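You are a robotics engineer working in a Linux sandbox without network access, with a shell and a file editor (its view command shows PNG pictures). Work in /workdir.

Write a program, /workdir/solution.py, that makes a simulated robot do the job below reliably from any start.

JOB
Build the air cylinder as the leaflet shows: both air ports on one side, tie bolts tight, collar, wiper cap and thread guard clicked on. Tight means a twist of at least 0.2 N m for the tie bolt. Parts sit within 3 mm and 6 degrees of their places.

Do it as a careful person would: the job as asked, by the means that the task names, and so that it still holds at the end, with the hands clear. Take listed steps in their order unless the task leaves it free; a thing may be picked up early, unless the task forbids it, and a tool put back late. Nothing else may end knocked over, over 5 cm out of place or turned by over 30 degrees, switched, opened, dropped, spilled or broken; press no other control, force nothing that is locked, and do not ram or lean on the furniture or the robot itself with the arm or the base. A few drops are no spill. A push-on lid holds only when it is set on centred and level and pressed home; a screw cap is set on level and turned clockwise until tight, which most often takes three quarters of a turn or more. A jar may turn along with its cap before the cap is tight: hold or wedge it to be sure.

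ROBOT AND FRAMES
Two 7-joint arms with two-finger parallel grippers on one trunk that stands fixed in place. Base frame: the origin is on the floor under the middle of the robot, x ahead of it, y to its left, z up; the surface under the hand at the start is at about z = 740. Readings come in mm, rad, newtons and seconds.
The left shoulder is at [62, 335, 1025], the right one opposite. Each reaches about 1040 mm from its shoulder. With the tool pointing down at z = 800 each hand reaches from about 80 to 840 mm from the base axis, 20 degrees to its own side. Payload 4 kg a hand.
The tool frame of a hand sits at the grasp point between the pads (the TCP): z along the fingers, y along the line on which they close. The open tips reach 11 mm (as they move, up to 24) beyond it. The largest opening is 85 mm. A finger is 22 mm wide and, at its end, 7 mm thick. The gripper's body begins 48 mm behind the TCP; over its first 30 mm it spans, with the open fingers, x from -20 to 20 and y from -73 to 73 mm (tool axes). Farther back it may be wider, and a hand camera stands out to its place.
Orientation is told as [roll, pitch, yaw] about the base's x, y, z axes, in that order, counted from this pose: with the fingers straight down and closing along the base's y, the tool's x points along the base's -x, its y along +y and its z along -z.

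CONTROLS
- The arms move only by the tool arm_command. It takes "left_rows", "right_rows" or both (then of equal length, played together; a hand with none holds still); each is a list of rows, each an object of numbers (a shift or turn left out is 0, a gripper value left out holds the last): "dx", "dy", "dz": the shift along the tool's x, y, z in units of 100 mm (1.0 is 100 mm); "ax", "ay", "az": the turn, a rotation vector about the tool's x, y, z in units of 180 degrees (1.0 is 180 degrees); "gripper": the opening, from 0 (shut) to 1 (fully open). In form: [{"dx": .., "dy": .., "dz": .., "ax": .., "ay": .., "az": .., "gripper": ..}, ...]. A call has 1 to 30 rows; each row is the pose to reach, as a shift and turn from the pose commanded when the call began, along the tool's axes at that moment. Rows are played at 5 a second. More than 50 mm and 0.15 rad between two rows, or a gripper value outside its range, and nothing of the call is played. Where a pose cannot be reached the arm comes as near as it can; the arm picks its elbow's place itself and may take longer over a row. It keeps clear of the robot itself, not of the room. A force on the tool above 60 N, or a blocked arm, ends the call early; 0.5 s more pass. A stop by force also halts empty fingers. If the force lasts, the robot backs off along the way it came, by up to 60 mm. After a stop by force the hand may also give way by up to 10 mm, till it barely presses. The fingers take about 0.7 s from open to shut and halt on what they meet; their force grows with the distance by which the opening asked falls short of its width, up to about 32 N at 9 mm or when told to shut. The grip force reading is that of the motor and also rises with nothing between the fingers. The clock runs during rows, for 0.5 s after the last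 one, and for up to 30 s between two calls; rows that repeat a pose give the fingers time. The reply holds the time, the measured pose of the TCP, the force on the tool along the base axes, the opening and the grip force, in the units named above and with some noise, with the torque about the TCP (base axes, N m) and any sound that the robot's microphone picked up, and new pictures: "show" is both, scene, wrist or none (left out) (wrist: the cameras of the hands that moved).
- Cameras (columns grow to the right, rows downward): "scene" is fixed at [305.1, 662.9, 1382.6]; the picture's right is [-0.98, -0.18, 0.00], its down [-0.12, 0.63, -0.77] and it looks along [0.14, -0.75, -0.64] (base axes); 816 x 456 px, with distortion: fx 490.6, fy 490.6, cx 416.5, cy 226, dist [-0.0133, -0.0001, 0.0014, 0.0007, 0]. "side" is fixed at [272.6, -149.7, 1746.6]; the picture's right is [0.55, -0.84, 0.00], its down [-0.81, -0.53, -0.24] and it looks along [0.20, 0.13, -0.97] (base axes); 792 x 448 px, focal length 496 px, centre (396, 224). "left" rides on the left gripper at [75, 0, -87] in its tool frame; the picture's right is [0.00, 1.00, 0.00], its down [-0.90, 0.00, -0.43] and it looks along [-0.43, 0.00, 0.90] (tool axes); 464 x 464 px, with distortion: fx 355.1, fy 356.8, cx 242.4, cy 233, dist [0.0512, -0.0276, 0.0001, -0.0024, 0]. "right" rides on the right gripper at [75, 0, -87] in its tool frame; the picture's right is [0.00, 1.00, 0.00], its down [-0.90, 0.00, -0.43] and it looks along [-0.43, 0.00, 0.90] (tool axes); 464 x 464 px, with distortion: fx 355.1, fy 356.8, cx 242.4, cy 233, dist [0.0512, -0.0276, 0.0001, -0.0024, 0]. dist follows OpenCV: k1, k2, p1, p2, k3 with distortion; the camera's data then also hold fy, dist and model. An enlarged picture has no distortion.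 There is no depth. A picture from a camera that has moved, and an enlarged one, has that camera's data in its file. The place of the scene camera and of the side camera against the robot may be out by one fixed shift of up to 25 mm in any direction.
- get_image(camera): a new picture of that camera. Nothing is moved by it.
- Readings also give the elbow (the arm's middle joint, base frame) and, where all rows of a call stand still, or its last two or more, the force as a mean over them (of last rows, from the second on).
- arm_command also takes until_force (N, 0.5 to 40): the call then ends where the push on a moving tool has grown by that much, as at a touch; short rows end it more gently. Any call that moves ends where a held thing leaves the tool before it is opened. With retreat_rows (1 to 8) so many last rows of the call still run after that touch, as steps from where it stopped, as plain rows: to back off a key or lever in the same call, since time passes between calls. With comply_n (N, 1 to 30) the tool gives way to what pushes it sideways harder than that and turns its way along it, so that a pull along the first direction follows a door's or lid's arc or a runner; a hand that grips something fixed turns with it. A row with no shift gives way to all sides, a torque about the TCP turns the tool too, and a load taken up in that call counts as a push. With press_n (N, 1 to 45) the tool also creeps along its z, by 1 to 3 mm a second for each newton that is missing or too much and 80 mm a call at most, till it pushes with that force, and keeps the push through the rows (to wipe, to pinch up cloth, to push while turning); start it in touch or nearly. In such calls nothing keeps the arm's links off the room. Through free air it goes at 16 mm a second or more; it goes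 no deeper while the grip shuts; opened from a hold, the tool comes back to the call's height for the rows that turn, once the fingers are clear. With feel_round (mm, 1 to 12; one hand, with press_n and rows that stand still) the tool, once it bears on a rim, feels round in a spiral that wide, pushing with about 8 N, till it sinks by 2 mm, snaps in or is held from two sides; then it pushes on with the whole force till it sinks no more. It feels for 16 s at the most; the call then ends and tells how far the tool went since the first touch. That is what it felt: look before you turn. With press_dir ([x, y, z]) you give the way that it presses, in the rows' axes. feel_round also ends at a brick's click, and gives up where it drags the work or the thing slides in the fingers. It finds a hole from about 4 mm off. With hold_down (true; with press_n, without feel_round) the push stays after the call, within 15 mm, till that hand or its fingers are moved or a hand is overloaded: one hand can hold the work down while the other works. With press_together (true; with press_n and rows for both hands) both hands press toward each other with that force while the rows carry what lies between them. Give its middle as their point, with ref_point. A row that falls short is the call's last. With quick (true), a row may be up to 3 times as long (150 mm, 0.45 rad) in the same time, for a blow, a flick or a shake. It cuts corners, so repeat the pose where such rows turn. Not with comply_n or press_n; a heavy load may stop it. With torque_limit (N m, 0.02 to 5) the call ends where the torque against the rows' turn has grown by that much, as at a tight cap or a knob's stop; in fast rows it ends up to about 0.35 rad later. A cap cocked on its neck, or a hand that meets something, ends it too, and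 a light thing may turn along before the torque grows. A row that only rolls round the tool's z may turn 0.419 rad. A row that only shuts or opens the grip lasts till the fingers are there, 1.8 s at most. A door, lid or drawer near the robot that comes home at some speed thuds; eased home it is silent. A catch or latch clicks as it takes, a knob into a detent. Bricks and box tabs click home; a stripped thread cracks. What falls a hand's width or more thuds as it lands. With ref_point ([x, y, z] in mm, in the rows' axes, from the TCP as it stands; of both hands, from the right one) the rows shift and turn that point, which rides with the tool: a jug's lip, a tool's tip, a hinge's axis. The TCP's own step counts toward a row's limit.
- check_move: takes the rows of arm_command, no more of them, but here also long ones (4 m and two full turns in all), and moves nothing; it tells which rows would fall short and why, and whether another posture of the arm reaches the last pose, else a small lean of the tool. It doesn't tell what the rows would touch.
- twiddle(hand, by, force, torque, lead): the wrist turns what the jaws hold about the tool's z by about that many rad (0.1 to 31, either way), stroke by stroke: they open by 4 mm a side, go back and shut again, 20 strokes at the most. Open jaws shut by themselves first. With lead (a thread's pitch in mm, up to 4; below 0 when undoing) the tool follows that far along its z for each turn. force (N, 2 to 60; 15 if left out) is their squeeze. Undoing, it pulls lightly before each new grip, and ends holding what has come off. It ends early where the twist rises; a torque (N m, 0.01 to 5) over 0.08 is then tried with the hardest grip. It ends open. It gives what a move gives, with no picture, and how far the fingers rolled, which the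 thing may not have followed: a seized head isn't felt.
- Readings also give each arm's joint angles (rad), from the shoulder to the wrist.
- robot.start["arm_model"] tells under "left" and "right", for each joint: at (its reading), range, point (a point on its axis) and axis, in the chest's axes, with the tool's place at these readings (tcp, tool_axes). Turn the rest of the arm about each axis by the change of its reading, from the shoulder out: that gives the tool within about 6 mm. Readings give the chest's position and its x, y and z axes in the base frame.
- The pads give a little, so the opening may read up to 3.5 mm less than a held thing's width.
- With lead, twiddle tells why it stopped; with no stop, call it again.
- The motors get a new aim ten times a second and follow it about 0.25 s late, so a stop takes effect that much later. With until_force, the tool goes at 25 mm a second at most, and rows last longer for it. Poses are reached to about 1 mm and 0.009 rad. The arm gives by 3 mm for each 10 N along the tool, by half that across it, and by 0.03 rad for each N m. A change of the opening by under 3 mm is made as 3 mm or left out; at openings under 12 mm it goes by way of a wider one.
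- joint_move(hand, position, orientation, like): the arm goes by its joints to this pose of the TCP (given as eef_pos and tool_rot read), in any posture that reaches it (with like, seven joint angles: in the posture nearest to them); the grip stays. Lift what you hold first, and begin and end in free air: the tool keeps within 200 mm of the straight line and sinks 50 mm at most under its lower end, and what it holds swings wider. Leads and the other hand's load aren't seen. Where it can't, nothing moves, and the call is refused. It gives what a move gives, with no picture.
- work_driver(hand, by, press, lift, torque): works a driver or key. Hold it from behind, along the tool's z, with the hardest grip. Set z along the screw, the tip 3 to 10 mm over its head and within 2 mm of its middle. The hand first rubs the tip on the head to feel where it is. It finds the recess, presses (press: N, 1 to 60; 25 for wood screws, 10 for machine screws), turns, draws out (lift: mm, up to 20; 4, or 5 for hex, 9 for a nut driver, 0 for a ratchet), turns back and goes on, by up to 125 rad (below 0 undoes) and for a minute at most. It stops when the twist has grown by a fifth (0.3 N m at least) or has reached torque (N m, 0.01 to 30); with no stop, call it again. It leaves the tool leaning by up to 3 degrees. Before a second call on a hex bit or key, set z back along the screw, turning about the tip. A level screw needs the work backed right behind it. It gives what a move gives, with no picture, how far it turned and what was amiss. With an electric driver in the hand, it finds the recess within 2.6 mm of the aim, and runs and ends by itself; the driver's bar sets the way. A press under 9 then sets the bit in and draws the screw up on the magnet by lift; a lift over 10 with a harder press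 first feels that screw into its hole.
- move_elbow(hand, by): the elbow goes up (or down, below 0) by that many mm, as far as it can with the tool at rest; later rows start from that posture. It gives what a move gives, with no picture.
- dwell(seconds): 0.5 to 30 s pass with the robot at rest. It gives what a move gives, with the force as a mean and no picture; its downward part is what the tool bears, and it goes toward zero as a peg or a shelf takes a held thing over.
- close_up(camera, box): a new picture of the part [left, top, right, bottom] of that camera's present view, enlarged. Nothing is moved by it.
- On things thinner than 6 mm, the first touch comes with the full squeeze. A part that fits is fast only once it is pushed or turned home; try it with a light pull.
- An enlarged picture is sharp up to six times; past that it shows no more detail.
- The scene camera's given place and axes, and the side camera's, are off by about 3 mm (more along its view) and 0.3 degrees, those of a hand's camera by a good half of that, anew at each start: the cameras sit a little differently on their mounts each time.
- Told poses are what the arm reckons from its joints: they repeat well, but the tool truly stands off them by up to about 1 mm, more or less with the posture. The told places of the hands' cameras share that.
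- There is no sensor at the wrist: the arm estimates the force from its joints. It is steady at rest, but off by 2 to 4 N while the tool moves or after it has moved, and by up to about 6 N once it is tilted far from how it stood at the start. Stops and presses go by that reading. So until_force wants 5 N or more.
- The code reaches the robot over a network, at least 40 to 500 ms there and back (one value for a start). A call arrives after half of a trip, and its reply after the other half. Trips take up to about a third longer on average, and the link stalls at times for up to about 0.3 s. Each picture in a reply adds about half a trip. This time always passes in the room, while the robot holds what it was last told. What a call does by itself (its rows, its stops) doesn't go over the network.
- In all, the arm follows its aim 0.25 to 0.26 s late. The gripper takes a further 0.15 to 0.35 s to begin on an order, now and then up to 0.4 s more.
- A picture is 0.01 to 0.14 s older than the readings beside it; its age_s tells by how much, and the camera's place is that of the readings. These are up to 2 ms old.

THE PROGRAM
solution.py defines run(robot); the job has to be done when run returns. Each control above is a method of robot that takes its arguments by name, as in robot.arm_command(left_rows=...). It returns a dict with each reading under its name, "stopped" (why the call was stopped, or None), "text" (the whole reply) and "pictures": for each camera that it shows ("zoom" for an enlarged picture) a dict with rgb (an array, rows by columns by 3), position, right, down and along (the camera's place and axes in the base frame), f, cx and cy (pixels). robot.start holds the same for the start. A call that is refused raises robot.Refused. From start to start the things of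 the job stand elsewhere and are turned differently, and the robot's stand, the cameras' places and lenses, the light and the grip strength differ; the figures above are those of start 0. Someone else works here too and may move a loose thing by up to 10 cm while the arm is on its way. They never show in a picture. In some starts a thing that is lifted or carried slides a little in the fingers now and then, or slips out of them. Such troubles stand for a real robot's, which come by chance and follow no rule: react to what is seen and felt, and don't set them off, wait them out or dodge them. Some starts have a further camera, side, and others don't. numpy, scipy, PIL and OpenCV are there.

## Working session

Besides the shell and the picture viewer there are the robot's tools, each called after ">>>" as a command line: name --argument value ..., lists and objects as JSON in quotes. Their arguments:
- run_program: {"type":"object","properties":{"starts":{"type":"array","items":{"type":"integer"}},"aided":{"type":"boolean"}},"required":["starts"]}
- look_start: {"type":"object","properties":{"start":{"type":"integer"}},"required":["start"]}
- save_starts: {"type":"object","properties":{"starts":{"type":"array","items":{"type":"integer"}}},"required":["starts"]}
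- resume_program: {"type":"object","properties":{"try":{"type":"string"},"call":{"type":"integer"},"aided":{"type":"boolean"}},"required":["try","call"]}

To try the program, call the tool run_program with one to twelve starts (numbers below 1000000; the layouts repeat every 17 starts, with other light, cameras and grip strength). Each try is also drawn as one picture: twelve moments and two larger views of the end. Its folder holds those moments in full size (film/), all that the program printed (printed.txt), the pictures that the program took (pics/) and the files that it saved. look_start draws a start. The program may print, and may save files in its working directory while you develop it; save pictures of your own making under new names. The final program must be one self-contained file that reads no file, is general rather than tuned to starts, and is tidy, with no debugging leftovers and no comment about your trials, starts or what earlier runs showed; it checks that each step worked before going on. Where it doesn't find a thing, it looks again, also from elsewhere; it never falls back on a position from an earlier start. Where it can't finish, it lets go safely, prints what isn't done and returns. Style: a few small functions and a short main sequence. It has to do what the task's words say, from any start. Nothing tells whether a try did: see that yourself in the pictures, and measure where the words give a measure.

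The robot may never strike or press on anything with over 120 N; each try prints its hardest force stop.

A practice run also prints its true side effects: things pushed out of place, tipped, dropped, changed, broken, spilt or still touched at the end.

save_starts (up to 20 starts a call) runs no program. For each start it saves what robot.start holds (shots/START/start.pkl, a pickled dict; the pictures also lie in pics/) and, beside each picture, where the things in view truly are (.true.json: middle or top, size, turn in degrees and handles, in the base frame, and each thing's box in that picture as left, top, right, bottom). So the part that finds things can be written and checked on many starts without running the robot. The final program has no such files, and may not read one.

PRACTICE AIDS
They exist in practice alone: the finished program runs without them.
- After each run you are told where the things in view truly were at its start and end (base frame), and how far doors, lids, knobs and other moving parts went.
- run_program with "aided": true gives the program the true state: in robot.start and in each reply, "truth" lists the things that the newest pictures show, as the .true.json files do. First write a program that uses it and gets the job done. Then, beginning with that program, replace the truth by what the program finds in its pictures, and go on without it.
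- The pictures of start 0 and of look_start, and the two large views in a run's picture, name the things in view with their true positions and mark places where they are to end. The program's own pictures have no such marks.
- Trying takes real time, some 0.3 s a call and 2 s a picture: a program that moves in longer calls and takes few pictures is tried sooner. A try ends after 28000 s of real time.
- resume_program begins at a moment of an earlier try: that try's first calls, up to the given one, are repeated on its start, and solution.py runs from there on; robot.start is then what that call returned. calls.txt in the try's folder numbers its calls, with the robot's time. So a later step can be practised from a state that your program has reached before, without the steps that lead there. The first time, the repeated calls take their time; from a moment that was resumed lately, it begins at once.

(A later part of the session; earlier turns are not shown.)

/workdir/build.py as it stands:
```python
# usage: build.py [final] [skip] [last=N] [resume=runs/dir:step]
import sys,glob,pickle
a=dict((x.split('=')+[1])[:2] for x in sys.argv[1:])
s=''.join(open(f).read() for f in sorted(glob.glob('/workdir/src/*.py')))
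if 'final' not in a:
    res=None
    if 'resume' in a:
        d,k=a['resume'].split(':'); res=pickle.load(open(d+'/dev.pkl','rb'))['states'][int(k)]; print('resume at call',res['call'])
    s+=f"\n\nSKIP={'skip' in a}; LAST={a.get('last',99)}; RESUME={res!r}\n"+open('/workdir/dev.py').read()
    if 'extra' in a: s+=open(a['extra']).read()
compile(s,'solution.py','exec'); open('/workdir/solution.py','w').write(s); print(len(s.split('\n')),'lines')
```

>>> run_program --starts '[154,155,156,157,158,159,160,161,162,163,164,165]'

```text
start 154: the program ran to its end; ended at 2646 s after 859 calls; force stops 0; side effects: none; picture: runs/069_start154/film.png
truly, at the start (base frame, mm): cylinder base middle [443.0, 56.0, 762.0], turned -93.0 degrees; barrel seal middle [565.0, -40.0, 755.0], turned -90.0 degrees; bumper ring middle [445.0, 288.0, 744.0], turned -57.0 degrees; piston rod middle [734.0, -277.0, 828.0], turned 149.0 degrees; piston seal middle [304.0, -208.0, 744.0], turned -150.0 degrees; guide ring middle [454.0, -122.0, 745.0], turned -133.0 degrees; magnet ring middle [427.0, 171.0, 744.0], turned 165.0 degrees; piston seal middle [316.0, -46.0, 744.0], turned 158.0 degrees; piston disc middle [347.0, 59.0, 744.0], turned -172.0 degrees; cylinder barrel middle [588.0, 57.0, 788.0], turned -100.0 degrees; stepped seal middle [585.0, 156.0, 745.0], turned -107.0 degrees; cylinder head middle [421.0, -221.0, 759.0], turned -81.0 degrees; guide bush middle [489.0, -336.0, 753.0], turned -67.0 degrees; tie bolt middle [566.0, -111.0, 826.0], turned -90.0 degrees; tie bolt middle [566.0, -167.0, 826.0], turned -90.0 degrees; tie bolt middle [566.0, -223.0, 826.0], turned -90.0 degrees
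truly, at the end (base frame, mm): cylinder base middle [443.0, 56.0, 762.0], turned -92.0 degrees; barrel seal middle [451.0, 56.0, 776.0], turned 148.0 degrees; bumper ring middle [451.0, 56.0, 784.0], turned -58.0 degrees; piston rod middle [451.0, 56.0, 852.0], turned -168.0 degrees; piston seal middle [451.0, 56.0, 798.0], turned 87.0 degrees; guide ring middle [451.0, 56.0, 808.0], turned 42.0 degrees; magnet ring middle [451.0, 56.0, 817.0], turned 163.0 degrees; piston seal middle [451.0, 56.0, 825.0], turned 109.0 degrees; piston disc middle [451.0, 56.0, 834.0], turned 16.0 degrees; cylinder barrel middle [452.0, 56.0, 826.0], turned -102.0 degrees; stepped seal middle [452.0, 56.0, 873.0], turned -36.0 degrees; cylinder head middle [443.0, 56.0, 890.0], turned -92.0 degrees; guide bush middle [451.0, 56.0, 905.0], turned -70.0 degrees; tie bolt middle [422.0, 87.0, 844.0], turned -83.0 degrees; tie bolt middle [482.0, 85.0, 844.0], turned -159.0 degrees; tie bolt middle [480.0, 25.0, 844.0], turned -82.0 degrees
[4#175] Trouble: the piston seal is not where it was
[20#857] The cylinder is assembled.
MB 378 t 2646.1 real 2808 calls 859

start 155: the program ran to its end; ended at 2716 s after 837 calls; force stops 0; side effects: none; picture: runs/069_start155/film.png
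truly, at the start (base frame, mm): cylinder base middle [531.0, 83.0, 762.0], turned -109.0 degrees; barrel seal middle [665.0, -40.0, 755.0], turned -90.0 degrees; bumper ring middle [424.0, 78.0, 744.0], turned -5.0 degrees; piston rod middle [862.0, -194.0, 828.0], turned -151.0 degrees; piston seal middle [414.0, 154.0, 744.0], turned 84.0 degrees; guide ring middle [428.0, -404.0, 745.0], turned -128.0 degrees; magnet ring middle [645.0, 109.0, 744.0], turned 115.0 degrees; piston seal middle [507.0, -51.0, 744.0], turned -41.0 degrees; piston disc middle [500.0, -147.0, 744.0], turned -54.0 degrees; cylinder barrel middle [631.0, 280.0, 788.0], turned 140.0 degrees; stepped seal middle [459.0, 284.0, 745.0], turned -76.0 degrees; cylinder head middle [509.0, -296.0, 759.0], turned -4.0 degrees; guide bush middle [726.0, -103.0, 753.0], turned 1.0 degrees; tie bolt middle [666.0, -111.0, 826.0], turned -90.0 degrees; tie bolt middle [666.0, -167.0, 826.0], turned -90.0 degrees; tie bolt middle [666.0, -223.0, 826.0], turned -90.0 degrees
truly, at the end (base frame, mm): cylinder base middle [531.0, 83.0, 762.0], turned -110.0 degrees; barrel seal middle [539.0, 80.0, 776.0], turned -153.0 degrees; bumper ring middle [539.0, 81.0, 784.0], turned 171.0 degrees; piston rod middle [539.0, 80.0, 852.0], turned -36.0 degrees; piston seal middle [539.0, 80.0, 825.0], turned -72.0 degrees; guide ring middle [539.0, 80.0, 808.0], turned 100.0 degrees; magnet ring middle [539.0, 80.0, 817.0], turned -85.0 degrees; piston seal middle [539.0, 81.0, 798.0], turned -46.0 degrees; piston disc middle [539.0, 81.0, 834.0], turned -156.0 degrees; cylinder barrel middle [539.0, 80.0, 826.0], turned 1.0 degrees; stepped seal middle [539.0, 80.0, 873.0], turned -66.0 degrees; cylinder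 head middle [532.0, 83.0, 890.0], turned -110.0 degrees; guide bush middle [539.0, 81.0, 905.0], turned 56.0 degrees; tie bolt middle [577.0, 99.0, 844.0], turned -33.0 degrees; tie bolt middle [557.0, 42.0, 844.0], turned -129.0 degrees; tie bolt middle [521.0, 119.0, 844.0], turned -90.0 degrees
[5#178] Trouble: the guide ring is not where it was
[20#835] The cylinder is assembled.
MB 385 t 2716.3 real 2785 calls 837

start 156: the program ran to its end; ended at 2393 s after 784 calls; force stops 0; side effects: none; picture: runs/069_start156/film.png
truly, at the start (base frame, mm): cylinder base middle [509.0, 16.0, 762.0], turned -95.0 degrees; barrel seal middle [665.0, -140.0, 755.0], turned -90.0 degrees; bumper ring middle [592.0, 229.0, 744.0], turned 113.0 degrees; piston rod middle [497.0, -223.0, 828.0], turned -165.0 degrees; piston seal middle [465.0, -128.0, 744.0], turned -31.0 degrees; guide ring middle [515.0, -511.0, 745.0], turned -19.0 degrees; magnet ring middle [478.0, 186.0, 744.0], turned -40.0 degrees; piston seal middle [451.0, -416.0, 744.0], turned 68.0 degrees; piston disc middle [715.0, -45.0, 744.0], turned 91.0 degrees; cylinder barrel middle [403.0, 89.0, 788.0], turned 1.0 degrees; stepped seal middle [621.0, 69.0, 745.0], turned -179.0 degrees; cylinder head middle [801.0, -452.0, 759.0], turned -57.0 degrees; guide bush middle [604.0, -171.0, 753.0], turned -90.0 degrees; tie bolt middle [666.0, -211.0, 826.0], turned -90.0 degrees; tie bolt middle [666.0, -267.0, 826.0], turned -90.0 degrees; tie bolt middle [666.0, -323.0, 826.0], turned -90.0 degrees
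truly, at the end (base frame, mm): cylinder base middle [509.0, 15.0, 762.0], turned -95.0 degrees; barrel seal middle [517.0, 14.0, 776.0], turned -140.0 degrees; bumper ring middle [517.0, 14.0, 784.0], turned 63.0 degrees; piston rod middle [518.0, 14.0, 852.0], turned 101.0 degrees; piston seal middle [518.0, 15.0, 798.0], turned -36.0 degrees; magnet ring middle [518.0, 14.0, 817.0], turned -74.0 degrees; piston disc middle [518.0, 14.0, 834.0], turned 58.0 degrees; cylinder barrel middle [518.0, 15.0, 826.0], turned 10.0 degrees; stepped seal middle [518.0, 14.0, 872.0], turned -151.0 degrees; cylinder head middle [510.0, 14.0, 890.0], turned -95.0 degrees; guide bush middle [518.0, 14.0, 905.0], turned -66.0 degrees; tie bolt middle [485.0, -13.0, 844.0], turned 178.0 degrees; tie bolt middle [545.0, -18.0, 844.0], turned -115.0 degrees; tie bolt middle [490.0, 47.0, 844.0], turned -172.0 degrees; tie bolt middle [550.0, 42.0, 844.0], turned -57.0 degrees; lock collar middle [518.0, 14.0, 844.0], turned -30.0 degrees
[20#782] The cylinder is assembled.
MB 382 t 2392.6 real 2644 calls 784

start 157: the program ran to its end; ended at 2799 s after 868 calls; force stops 0; side effects: none; picture: runs/069_start157/film.png
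truly, at the start (base frame, mm): cylinder base middle [511.0, 95.0, 762.0], turned -87.0 degrees; barrel seal middle [565.0, -40.0, 755.0], turned -90.0 degrees; bumper ring middle [408.0, 100.0, 744.0], turned 74.0 degrees; piston rod middle [652.0, -382.0, 828.0], turned -77.0 degrees; piston seal middle [443.0, -246.0, 744.0], turned -174.0 degrees; guide ring middle [708.0, -248.0, 745.0], turned -53.0 degrees; magnet ring middle [384.0, 309.0, 744.0], turned -19.0 degrees; piston seal middle [360.0, -102.0, 744.0], turned 129.0 degrees; piston disc middle [619.0, -42.0, 744.0], turned -139.0 degrees; cylinder barrel middle [455.0, -39.0, 788.0], turned 113.0 degrees; stepped seal middle [488.0, 236.0, 745.0], turned -136.0 degrees; cylinder head middle [337.0, -360.0, 759.0], turned -37.0 degrees; guide bush middle [388.0, -179.0, 753.0], turned -98.0 degrees; tie bolt middle [566.0, -111.0, 826.0], turned -90.0 degrees; tie bolt middle [566.0, -167.0, 826.0], turned -90.0 degrees; tie bolt middle [566.0, -223.0, 826.0], turned -90.0 degrees
truly, at the end (base frame, mm): cylinder base middle [512.0, 99.0, 762.0], turned -87.0 degrees; barrel seal middle [519.0, 99.0, 776.0], turned -102.0 degrees; bumper ring middle [520.0, 100.0, 784.0], turned 99.0 degrees; piston rod middle [520.0, 100.0, 852.0], turned -18.0 degrees; piston seal middle [520.0, 100.0, 825.0], turned -5.0 degrees; guide ring middle [520.0, 100.0, 808.0], turned 141.0 degrees; magnet ring middle [520.0, 100.0, 817.0], turned 141.0 degrees; piston seal middle [520.0, 100.0, 798.0], turned -81.0 degrees; piston disc middle [520.0, 100.0, 834.0], turned -131.0 degrees; cylinder barrel middle [520.0, 100.0, 826.0], turned -123.0 degrees; stepped seal middle [520.0, 99.0, 872.0], turned -177.0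 degrees; cylinder head middle [512.0, 99.0, 890.0], turned -87.0 degrees; guide bush middle [520.0, 100.0, 905.0], turned -34.0 degrees; tie bolt middle [548.0, 131.0, 844.0], turned -12.0 degrees; tie bolt middle [551.0, 72.0, 844.0], turned -145.0 degrees; tie bolt middle [491.0, 68.0, 844.0], turned -173.0 degrees
[12#437] Trouble: the head is not where it was
[20#866] The cylinder is assembled.
MB 367 t 2799.1 real 2896 calls 868

start 158: the program ran to its end; ended at 3201 s after 983 calls; force stops 0; side effects: none; picture: runs/069_start158/film.png
truly, at the start (base frame, mm): cylinder base middle [597.0, 66.0, 762.0], turned -64.0 degrees; barrel seal middle [715.0, -90.0, 755.0], turned -90.0 degrees; bumper ring middle [537.0, 331.0, 744.0], turned -171.0 degrees; piston rod middle [591.0, -359.0, 828.0], turned -151.0 degrees; piston seal middle [483.0, -33.0, 744.0], turned -8.0 degrees; guide ring middle [766.0, -68.0, 745.0], turned 139.0 degrees; magnet ring middle [460.0, 156.0, 744.0], turned -128.0 degrees; piston seal middle [595.0, -69.0, 744.0], turned 47.0 degrees; piston disc middle [529.0, -212.0, 744.0], turned -19.0 degrees; cylinder barrel middle [758.0, 49.0, 788.0], turned -148.0 degrees; stepped seal middle [594.0, 224.0, 745.0], turned 74.0 degrees; cylinder head middle [850.0, -350.0, 759.0], turned -144.0 degrees; guide bush middle [533.0, -151.0, 753.0], turned -175.0 degrees; tie bolt middle [716.0, -161.0, 826.0], turned -90.0 degrees; tie bolt middle [716.0, -217.0, 826.0], turned -90.0 degrees; tie bolt middle [716.0, -273.0, 826.0], turned -90.0 degrees
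truly, at the end (base frame, mm): cylinder base middle [597.0, 66.0, 762.0], turned -64.0 degrees; barrel seal middle [604.0, 70.0, 776.0], turned -64.0 degrees; bumper ring middle [605.0, 70.0, 784.0], turned 7.0 degrees; piston rod middle [605.0, 70.0, 852.0], turned -109.0 degrees; piston seal middle [605.0, 70.0, 825.0], turned -26.0 degrees; guide ring middle [605.0, 70.0, 808.0], turned 47.0 degrees; magnet ring middle [605.0, 70.0, 817.0], turned -116.0 degrees; piston seal middle [605.0, 70.0, 798.0], turned 66.0 degrees; piston disc middle [605.0, 70.0, 834.0], turned 80.0 degrees; cylinder barrel middle [605.0, 70.0, 826.0], turned -61.0 degrees; stepped seal middle [605.0, 70.0, 872.0], turned 130.0 degrees; cylinder head middle [598.0, 66.0, 890.0], turned -64.0 degrees; guide bush middle [605.0, 70.0, 905.0], turned -106.0 degrees; tie bolt middle [618.0, 110.0, 844.0], turned -118.0 degrees; tie bolt middle [564.0, 84.0, 844.0], turned 113.0 degrees; tie bolt middle [644.0, 56.0, 844.0], turned 136.0 degrees
[2#130] Trouble: the bumper ring is not seen in the fingers
[15#628] Trouble: the tie bolt slipped out of the fingers
[20#981] The cylinder is assembled.
MB 391 t 3200.5 real 3045 calls 983

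start 159: the program ran to its end; ended at 2610 s after 843 calls; force stops 0; side effects: none; picture: runs/069_start159/film.png
truly, at the start (base frame, mm): cylinder base middle [616.0, -235.0, 762.0], turned -60.0 degrees; barrel seal middle [715.0, -40.0, 755.0], turned -90.0 degrees; bumper ring middle [491.0, 211.0, 744.0], turned -171.0 degrees; piston rod middle [697.0, -440.0, 812.0], turned 86.0 degrees; piston seal middle [474.0, 279.0, 744.0], turned -176.0 degrees; guide ring middle [827.0, -166.0, 745.0], turned 28.0 degrees; magnet ring middle [559.0, 294.0, 744.0], turned 78.0 degrees; piston seal middle [453.0, -362.0, 744.0], turned 173.0 degrees; piston disc middle [745.0, 94.0, 744.0], turned -77.0 degrees; cylinder barrel middle [738.0, 299.0, 788.0], turned -8.0 degrees; stepped seal middle [624.0, -2.0, 745.0], turned -37.0 degrees; cylinder head middle [461.0, -18.0, 759.0], turned -176.0 degrees; guide bush middle [750.0, 202.0, 753.0], turned 72.0 degrees; tie bolt middle [716.0, -111.0, 826.0], turned -90.0 degrees; tie bolt middle [716.0, -167.0, 826.0], turned -90.0 degrees; tie bolt middle [716.0, -223.0, 826.0], turned -90.0 degrees
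truly, at the end (base frame, mm): cylinder base middle [525.0, 78.0, 762.0], turned -61.0 degrees; barrel seal middle [532.0, 82.0, 776.0], turned 164.0 degrees; bumper ring middle [532.0, 82.0, 784.0], turned -81.0 degrees; piston rod middle [532.0, 82.0, 852.0], turned -138.0 degrees; piston seal middle [532.0, 82.0, 825.0], turned -13.0 degrees; guide ring middle [532.0, 82.0, 808.0], turned 55.0 degrees; magnet ring middle [532.0, 82.0, 817.0], turned -105.0 degrees; piston seal middle [532.0, 83.0, 798.0], turned 21.0 degrees; piston disc middle [532.0, 82.0, 834.0], turned -35.0 degrees; cylinder barrel middle [532.0, 82.0, 826.0], turned 63.0 degrees; stepped seal middle [532.0, 82.0, 873.0], turned 67.0 degrees; cylinder head middle [525.0, 78.0, 890.0], turned -61.0 degrees; guide bush middle [532.0, 82.0, 905.0], turned 148.0 degrees; tie bolt middle [543.0, 123.0, 844.0], turned -116.0 degrees; tie bolt middle [520.0, 41.0, 844.0], turned -142.0 degrees; tie bolt middle [572.0, 71.0, 844.0], turned 141.0 degrees
[20#841] The cylinder is assembled.
MB 380 t 2609.5 real 2759 calls 843

start 160: the program ran to its end; ended at 2767 s after 863 calls; force stops 0; side effects: none; picture: runs/069_start160/film.png
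truly, at the start (base frame, mm): cylinder base middle [623.0, -25.0, 762.0], turned 171.0 degrees; barrel seal middle [715.0, -140.0, 755.0], turned -90.0 degrees; bumper ring middle [465.0, -129.0, 744.0], turned 85.0 degrees; piston rod middle [492.0, -518.0, 828.0], turned 138.0 degrees; piston seal middle [505.0, 38.0, 744.0], turned 45.0 degrees; guide ring middle [574.0, -188.0, 745.0], turned 134.0 degrees; magnet ring middle [649.0, 181.0, 744.0], turned -76.0 degrees; piston seal middle [661.0, -139.0, 744.0], turned -95.0 degrees; piston disc middle [515.0, 125.0, 744.0], turned -92.0 degrees; cylinder barrel middle [750.0, 185.0, 788.0], turned 44.0 degrees; stepped seal middle [640.0, 95.0, 745.0], turned 109.0 degrees; cylinder head middle [630.0, -445.0, 759.0], turned -70.0 degrees; guide bush middle [623.0, -315.0, 753.0], turned 179.0 degrees; tie bolt middle [716.0, -211.0, 826.0], turned -90.0 degrees; tie bolt middle [716.0, -267.0, 826.0], turned -90.0 degrees; tie bolt middle [716.0, -323.0, 826.0], turned -90.0 degrees
truly, at the end (base frame, mm): cylinder base middle [549.0, -43.0, 762.0], turned 169.0 degrees; barrel seal middle [547.0, -51.0, 776.0], turned 139.0 degrees; bumper ring middle [547.0, -51.0, 784.0], turned -83.0 degrees; piston rod middle [547.0, -51.0, 852.0], turned -157.0 degrees; piston seal middle [547.0, -51.0, 798.0], turned 20.0 degrees; guide ring middle [547.0, -51.0, 808.0], turned 155.0 degrees; magnet ring middle [547.0, -51.0, 817.0], turned 124.0 degrees; piston seal middle [547.0, -51.0, 825.0], turned 135.0 degrees; piston disc middle [548.0, -51.0, 834.0], turned -28.0 degrees; cylinder barrel middle [547.0, -51.0, 826.0], turned -29.0 degrees; stepped seal middle [547.0, -51.0, 873.0], turned 143.0 degrees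; cylinder head middle [548.0, -43.0, 890.0], turned 169.0 degrees; guide bush middle [547.0, -51.0, 905.0], turned 20.0 degrees; tie bolt middle [582.0, -27.0, 844.0], turned -114.0 degrees; tie bolt middle [512.0, -75.0, 844.0], turned -169.0 degrees; tie bolt middle [523.0, -16.0, 844.0], turned -95.0 degrees
[2#133] Trouble: the bumper ring is not seen in the fingers
[20#861] The cylinder is assembled.
MB 392 t 2766.6 real 2786 calls 863

start 161: the program ran to its end; ended at 2874 s after 972 calls; force stops 0; side effects: none; picture: runs/069_start161/film.png
truly, at the start (base frame, mm): cylinder base middle [400.0, -32.0, 762.0], turned -85.0 degrees; barrel seal middle [565.0, -140.0, 755.0], turned -90.0 degrees; bumper ring middle [327.0, -224.0, 744.0], turned 101.0 degrees; piston rod middle [466.0, -237.0, 828.0], turned 104.0 degrees; piston seal middle [592.0, 52.0, 744.0], turned 118.0 degrees; guide ring middle [488.0, -162.0, 745.0], turned 175.0 degrees; magnet ring middle [341.0, 147.0, 744.0], turned -107.0 degrees; piston seal middle [289.0, -421.0, 744.0], turned -128.0 degrees; piston disc middle [474.0, -349.0, 744.0], turned 170.0 degrees; cylinder barrel middle [558.0, -35.0, 788.0], turned -103.0 degrees; stepped seal middle [287.0, 23.0, 745.0], turned 70.0 degrees; cylinder head middle [384.0, -434.0, 759.0], turned -6.0 degrees; guide bush middle [695.0, -415.0, 753.0], turned 70.0 degrees; tie bolt middle [566.0, -211.0, 826.0], turned -90.0 degrees; tie bolt middle [566.0, -267.0, 826.0], turned -90.0 degrees; tie bolt middle [566.0, -323.0, 826.0], turned -90.0 degrees
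truly, at the end (base frame, mm): cylinder base middle [401.0, -32.0, 762.0], turned -85.0 degrees; barrel seal middle [408.0, -32.0, 776.0], turned -71.0 degrees; bumper ring middle [409.0, -32.0, 784.0], turned 75.0 degrees; piston rod middle [409.0, -32.0, 852.0], turned 169.0 degrees; piston seal middle [409.0, -32.0, 798.0], turned 63.0 degrees; guide ring middle [409.0, -32.0, 808.0], turned -60.0 degrees; magnet ring middle [409.0, -32.0, 817.0], turned -87.0 degrees; piston seal middle [409.0, -32.0, 825.0], turned 163.0 degrees; piston disc middle [409.0, -32.0, 834.0], turned -23.0 degrees; cylinder barrel middle [409.0, -32.0, 826.0], turned -51.0 degrees; stepped seal middle [409.0, -32.0, 872.0], turned -91.0 degrees; cylinder head middle [401.0, -33.0, 890.0], turned -85.0 degrees; guide bush middle [409.0, -32.0, 905.0], turned 165.0 degrees; tie bolt middle [376.0, -4.0, 844.0], turned -101.0 degrees; tie bolt middle [441.0, -59.0, 844.0], turned -115.0 degrees; tie bolt middle [381.0, -64.0, 844.0], turned -21.0 degrees
[8#296] Trouble: the piston disc slipped out of the fingers
[9#393] Trouble: the collar slipped out of the fingers
[12#568] Trouble: the head slipped out of the fingers
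[20#970] The cylinder is assembled.
MB 381 t 2874.1 real 2838 calls 972

start 162: the program ran to its end; ended at 2772 s after 917 calls; force stops 0; side effects: none; picture: runs/069_start162/film.png
truly, at the start (base frame, mm): cylinder base middle [462.0, 77.0, 762.0], turned -91.0 degrees; barrel seal middle [565.0, -40.0, 755.0], turned -90.0 degrees; bumper ring middle [317.0, 109.0, 744.0], turned -20.0 degrees; piston rod middle [723.0, -178.0, 828.0], turned 71.0 degrees; piston seal middle [363.0, 29.0, 744.0], turned -176.0 degrees; guide ring middle [379.0, -285.0, 745.0], turned 63.0 degrees; magnet ring middle [423.0, 239.0, 744.0], turned 103.0 degrees; piston seal middle [314.0, -128.0, 744.0], turned -96.0 degrees; piston disc middle [366.0, -45.0, 744.0], turned -107.0 degrees; cylinder barrel middle [332.0, 191.0, 788.0], turned 87.0 degrees; stepped seal middle [601.0, 49.0, 745.0], turned -86.0 degrees; cylinder head middle [453.0, -174.0, 759.0], turned -91.0 degrees; guide bush middle [552.0, 167.0, 753.0], turned -60.0 degrees; tie bolt middle [566.0, -111.0, 826.0], turned -90.0 degrees; tie bolt middle [566.0, -167.0, 826.0], turned -90.0 degrees; tie bolt middle [566.0, -223.0, 826.0], turned -90.0 degrees
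truly, at the end (base frame, mm): cylinder base middle [463.0, 77.0, 762.0], turned -91.0 degrees; barrel seal middle [471.0, 76.0, 776.0], turned -121.0 degrees; bumper ring middle [471.0, 77.0, 784.0], turned 71.0 degrees; piston rod middle [471.0, 76.0, 852.0], turned 99.0 degrees; piston seal middle [471.0, 76.0, 825.0], turned 47.0 degrees; guide ring middle [471.0, 76.0, 808.0], turned -118.0 degrees; magnet ring middle [471.0, 76.0, 817.0], turned 147.0 degrees; piston seal middle [471.0, 77.0, 798.0], turned 159.0 degrees; piston disc middle [471.0, 76.0, 834.0], turned -96.0 degrees; cylinder barrel middle [471.0, 76.0, 826.0], turned 151.0 degrees; stepped seal middle [471.0, 76.0, 873.0], turned 63.0 degrees; cylinder head middle [463.0, 76.0, 890.0], turned -91.0 degrees; guide bush middle [472.0, 76.0, 905.0], turned -76.0 degrees; tie bolt middle [441.0, 107.0, 844.0], turned -126.0 degrees; tie bolt middle [500.0, 46.0, 844.0], turned 107.0 degrees; tie bolt middle [501.0, 106.0, 844.0], turned -164.0 degrees
[10#365] Trouble: the barrel slipped out of the fingers
[19#784] Trouble: the wiper cap slipped out of the fingers
[20#915] The cylinder is assembled.
MB 383 t 2771.6 real 2759 calls 917

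start 163: the program ran to its end; ended at 3122 s after 1015 calls; force stops 0; side effects: none; picture: runs/069_start163/film.png
truly, at the start (base frame, mm): cylinder base middle [718.0, 28.0, 762.0], turned 88.0 degrees; barrel seal middle [715.0, -90.0, 755.0], turned -90.0 degrees; bumper ring middle [444.0, 36.0, 744.0], turned 152.0 degrees; piston rod middle [594.0, -174.0, 828.0], turned 145.0 degrees; piston seal middle [515.0, 187.0, 744.0], turned 8.0 degrees; guide ring middle [513.0, -282.0, 745.0], turned 23.0 degrees; magnet ring middle [539.0, 78.0, 744.0], turned -147.0 degrees; piston seal middle [463.0, -79.0, 744.0], turned -24.0 degrees; piston disc middle [612.0, -330.0, 744.0], turned -66.0 degrees; cylinder barrel middle [667.0, 275.0, 788.0], turned 71.0 degrees; stepped seal middle [617.0, 184.0, 745.0], turned -172.0 degrees; cylinder head middle [817.0, -281.0, 759.0], turned -75.0 degrees; guide bush middle [635.0, 98.0, 753.0], turned 78.0 degrees; tie bolt middle [716.0, -161.0, 826.0], turned -90.0 degrees; tie bolt middle [716.0, -217.0, 826.0], turned -90.0 degrees; tie bolt middle [716.0, -273.0, 826.0], turned -90.0 degrees
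truly, at the end (base frame, mm): cylinder base middle [636.0, 15.0, 762.0], turned 90.0 degrees; barrel seal middle [627.0, 15.0, 776.0], turned 60.0 degrees; bumper ring middle [628.0, 15.0, 784.0], turned -12.0 degrees; piston rod middle [628.0, 15.0, 852.0], turned 153.0 degrees; piston seal middle [628.0, 16.0, 825.0], turned -160.0 degrees; guide ring middle [628.0, 16.0, 808.0], turned -159.0 degrees; magnet ring middle [627.0, 15.0, 817.0], turned -171.0 degrees; piston seal middle [628.0, 16.0, 798.0], turned -41.0 degrees; piston disc middle [628.0, 16.0, 834.0], turned -132.0 degrees; cylinder barrel middle [628.0, 16.0, 826.0], turned 85.0 degrees; stepped seal middle [628.0, 16.0, 872.0], turned -7.0 degrees; cylinder head middle [635.0, 15.0, 890.0], turned 90.0 degrees; guide bush middle [627.0, 16.0, 905.0], turned 77.0 degrees; tie bolt middle [657.0, -15.0, 844.0], turned -101.0 degrees; tie bolt middle [598.0, 45.0, 844.0], turned 137.0 degrees; tie bolt middle [597.0, -15.0, 844.0], turned -146.0 degrees
[6#232] Trouble: the magnet ring is not where it was
[12#490] Trouble: the head slipped out of the fingers
[16#698] Trouble: the tie bolt slipped out of the fingers
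[20#1013] The cylinder is assembled.
MB 361 t 3122.3 real 2925 calls 1015

start 164: the program ran to its end; ended at 2531 s after 829 calls; force stops 0; side effects: none; picture: runs/069_start164/film.png
truly, at the start (base frame, mm): cylinder base middle [462.0, 72.0, 762.0], turned -92.0 degrees; barrel seal middle [565.0, -40.0, 755.0], turned -90.0 degrees; bumper ring middle [356.0, -7.0, 744.0], turned -136.0 degrees; piston rod middle [666.0, -235.0, 828.0], turned -177.0 degrees; piston seal middle [320.0, -105.0, 744.0], turned 89.0 degrees; guide ring middle [389.0, -197.0, 745.0], turned 57.0 degrees; magnet ring middle [421.0, 212.0, 744.0], turned -61.0 degrees; piston seal middle [299.0, -213.0, 744.0], turned -16.0 degrees; piston disc middle [307.0, 158.0, 744.0], turned -60.0 degrees; cylinder barrel middle [452.0, -94.0, 788.0], turned -150.0 degrees; stepped seal middle [572.0, 288.0, 745.0], turned -163.0 degrees; cylinder head middle [446.0, -365.0, 759.0], turned -113.0 degrees; guide bush middle [534.0, 196.0, 753.0], turned 2.0 degrees; tie bolt middle [566.0, -111.0, 826.0], turned -90.0 degrees; tie bolt middle [566.0, -167.0, 826.0], turned -90.0 degrees; tie bolt middle [566.0, -223.0, 826.0], turned -90.0 degrees
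truly, at the end (base frame, mm): cylinder base middle [462.0, 74.0, 762.0], turned -92.0 degrees; barrel seal middle [470.0, 73.0, 776.0], turned -92.0 degrees; bumper ring middle [470.0, 74.0, 784.0], turned -140.0 degrees; piston rod middle [470.0, 74.0, 852.0], turned -162.0 degrees; piston seal middle [470.0, 74.0, 825.0], turned 73.0 degrees; guide ring middle [469.0, 74.0, 808.0], turned 10.0 degrees; magnet ring middle [470.0, 74.0, 817.0], turned -62.0 degrees; piston seal middle [470.0, 74.0, 798.0], turned 177.0 degrees; piston disc middle [470.0, 73.0, 834.0], turned -15.0 degrees; cylinder barrel middle [469.0, 73.0, 826.0], turned 41.0 degrees; stepped seal middle [470.0, 73.0, 872.0], turned 134.0 degrees; cylinder head middle [462.0, 73.0, 890.0], turned -92.0 degrees; guide bush middle [470.0, 74.0, 905.0], turned -60.0 degrees; tie bolt middle [441.0, 105.0, 844.0], turned -139.0 degrees; tie bolt middle [498.0, 42.0, 844.0], turned 124.0 degrees; tie bolt middle [501.0, 102.0, 844.0], turned -165.0 degrees
[20#827] The cylinder is assembled.
MB 381 t 2531.0 real 2723 calls 829

start 165: the program ran to its end; ended at 2758 s after 781 calls; force stops 0; side effects: none; picture: runs/069_start165/film.png
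truly, at the start (base frame, mm): cylinder base middle [502.0, -117.0, 762.0], turned 148.0 degrees; barrel seal middle [715.0, -90.0, 755.0], turned -90.0 degrees; bumper ring middle [509.0, -246.0, 744.0], turned -7.0 degrees; piston rod middle [869.0, -270.0, 828.0], turned -106.0 degrees; piston seal middle [555.0, -386.0, 744.0], turned -59.0 degrees; guide ring middle [461.0, -443.0, 745.0], turned -35.0 degrees; magnet ring middle [414.0, 109.0, 744.0], turned 92.0 degrees; piston seal middle [416.0, -256.0, 744.0], turned 124.0 degrees; piston disc middle [787.0, -199.0, 744.0], turned 5.0 degrees; cylinder barrel middle [725.0, 126.0, 788.0], turned 152.0 degrees; stepped seal middle [669.0, 241.0, 745.0], turned 73.0 degrees; cylinder head middle [604.0, -266.0, 759.0], turned -90.0 degrees; guide bush middle [461.0, -332.0, 753.0], turned -133.0 degrees; tie bolt middle [716.0, -161.0, 826.0], turned -90.0 degrees; tie bolt middle [716.0, -217.0, 826.0], turned -90.0 degrees; tie bolt middle [716.0, -273.0, 826.0], turned -90.0 degrees
truly, at the end (base frame, mm): cylinder base middle [502.0, -117.0, 762.0], turned 147.0 degrees; barrel seal middle [498.0, -125.0, 776.0], turned -3.0 degrees; bumper ring middle [498.0, -124.0, 784.0], turned -15.0 degrees; piston rod middle [498.0, -124.0, 852.0], turned 175.0 degrees; piston seal middle [498.0, -124.0, 825.0], turned -62.0 degrees; guide ring middle [498.0, -124.0, 808.0], turned -172.0 degrees; magnet ring middle [498.0, -125.0, 817.0], turned 105.0 degrees; piston seal middle [498.0, -124.0, 798.0], turned -74.0 degrees; piston disc middle [498.0, -124.0, 834.0], turned -77.0 degrees; cylinder barrel middle [497.0, -124.0, 826.0], turned 90.0 degrees; stepped seal middle [498.0, -124.0, 873.0], turned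 174.0 degrees; cylinder head middle [502.0, -118.0, 890.0], turned 147.0 degrees; guide bush middle [498.0, -124.0, 905.0], turned -77.0 degrees; tie bolt middle [540.0, -115.0, 844.0], turned -138.0 degrees; tie bolt middle [457.0, -133.0, 844.0], turned 160.0 degrees; tie bolt middle [507.0, -166.0, 844.0], turned -108.0 degrees
[20#779] The cylinder is assembled.
MB 391 t 2757.4 real 2792 calls 781
```

```bash
cd /workdir && cp -r src src_bak12 && wc -l src/*.py && python3 build.py final && wc -l solution.py && awk 'length>130' solution.py | wc -l && python3 -m pyflakes solution.py; grep -n "#" solution.py | head -150
```

```text
  242 src/a_geometry.py
  168 src/b_view.py
  219 src/c_find.py
  232 src/d_bench.py
  210 src/e_arm.py
  245 src/f_plan.py
  352 src/g_moves.py
  286 src/h_job.py
 1954 total
1955 lines
1954 solution.py
0
27:# ---------------------------------------------------------------- geometry
92:# ---------------------------------------------------------------- the parts
156:SPIGOT = 6  # how far the head reaches below its plate
160:THREAD = Shape([(0, 0), (2.9, 0.2), (2.95, 16), (3, 133), (0, 133)], (0, 3, 16), METAL)  # its two ends, without the flanks
162:# face: inner radius, outer radius and height of what shows from above; colour: log red/green, log blue/green;
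163:# light: the range of its log brightness against the bench.
245:# ---------------------------------------------------------------- pictures
413:# ---------------------------------------------------------------- finding parts
632:# ---------------------------------------------------------------- the bench
635:CROWDING = np.array([np.inf, 16, 8, 4, 2, 0.8, 0.3, 0])  # cost by the number of margins that are kept
638:RAILS = 13.7  # the barrel seal is laid out on two rails of this height
639:YELLOW = np.array([0.14, -0.7, 0])  # the tint of the tape, and of the table's wooden edge
640:# Distinct colours come first, so that the grey parts are looked for among fewer things.
844:        wanted = sorted(PLAIN_FIRST, key=self.missing().count)  # a lost part is easily taken for one that is not
864:# ---------------------------------------------------------------- the arms
867:OPTICS = np.array([[0, 1, 0], [-0.9024, 0, -0.431], [-0.431, 0, 0.9024]])  # the camera's right, down and along
869:SHOULDER_TORQUE = 33.8  # N m, the most that leaves enough for lifting
1074:# ---------------------------------------------------------------- planning
1079:    width: float            # between the pads while it is held
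1080:    tips: float = 1         # height of the finger tips
1081:    aim: float = 0          # how far above its seat it is brought before it is let go
1082:    slop: float = 2         # how much higher than that it may come to rest
1083:    free: float = 0         # the height on the cylinder from which it may be left to slide down
1084:    squeeze: float = 0      # the opening that is asked for to hold it
1085:    lean: float = 0.6       # the most that the hand may lean
1086:    sides: tuple = ()       # heights at which it may also be held from the side
1087:    inside: float = 0       # for a soft ring that is held by its bore: the opening at which the fingers are free in it
1088:    wall: float = 0         # for a soft ring that is held by its wall: how far that is from its axis
1089:    weight: float = 0       # N
1091:    flips: bool = False     # whether it may be held like this while it is upside down, too
1092:    faces: bool = False     # whether it is held between its two faces instead, as it stands on its rim
1114:# Further holds on a fallen part, which only serve to set it down elsewhere.
1131:CRUISE = 960                       # the hands travel above this height,
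1132:LOW_FLOORS = (800, 825, 850, 875)  # or with a part in them above one of these
1133:CLICK = 30                         # N, the push that takes a snap fit home
1228:    spin: np.ndarray = None  # about the part's axis, between its pose in the grasp and its goal
1229:    rise: float = 0          # how far above its aim the part is let go, for the hand to stay off the rod
1319:# ---------------------------------------------------------------- moving and looking
1327:        self.faults = Trouble, robot.Refused, ValueError  # the last one from a fit that has nothing to go by
1328:        self.views = []      # those of the last survey
1329:        self.witness = None  # the arm that last located the cylinder; the two arms reckon a little differently
1540:    for offset in (0, 16, -16):  # one end of the thread is easily taken for the other
1671:# ---------------------------------------------------------------- the job
1673:# The steps of the leaflet: each part, and where it sits above the underside of the base.
1678:CROSSWISE = (0, 2, 1, 3)  # the corners of the head, in the order in which their bolts are worked on
1679:BOLT_START = 30           # the height of a bolt's tip where its thread takes
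1680:RUN_DOWN = 33.5           # how far a bolt turns until it is about to bear on the head
1681:TIGHT = 0.32              # N m
python3.13: No module named pyflakes
```

```bash
cd /workdir && cat endm.py && python3 endm.py 069 && ls -la m1.png
```

```text
import sys,glob,cv2,numpy as np
b=sys.argv[1]
ims=[]
for d in sorted(glob.glob(f'runs/{b}_start*')):
    z=sorted(glob.glob(d+'/pics/*zoom.png'),key=lambda p:int(p.split('/')[-1].split('_')[0]))[-1]
    im=cv2.imread(z); h,w=im.shape[:2]; s=380/max(h,w)
    im=cv2.resize(im,(int(w*s),int(h*s)),interpolation=cv2.INTER_AREA)
    c=np.zeros((380,380,3),np.uint8); c[:im.shape[0],:im.shape[1]]=im
    cv2.putText(c,d.split('start')[1],(5,20),0,0.7,(0,0,255),2)
    ims.append(c)
while len(ims)%4: ims.append(np.zeros_like(ims[0]))
cv2.imwrite('m1.png',np.vstack([np.hstack(ims[i:i+4]) for i in range(0,len(ims),4)]))
-rw-r--r-- 1 agent agent 2122219 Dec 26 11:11 m1.png
```

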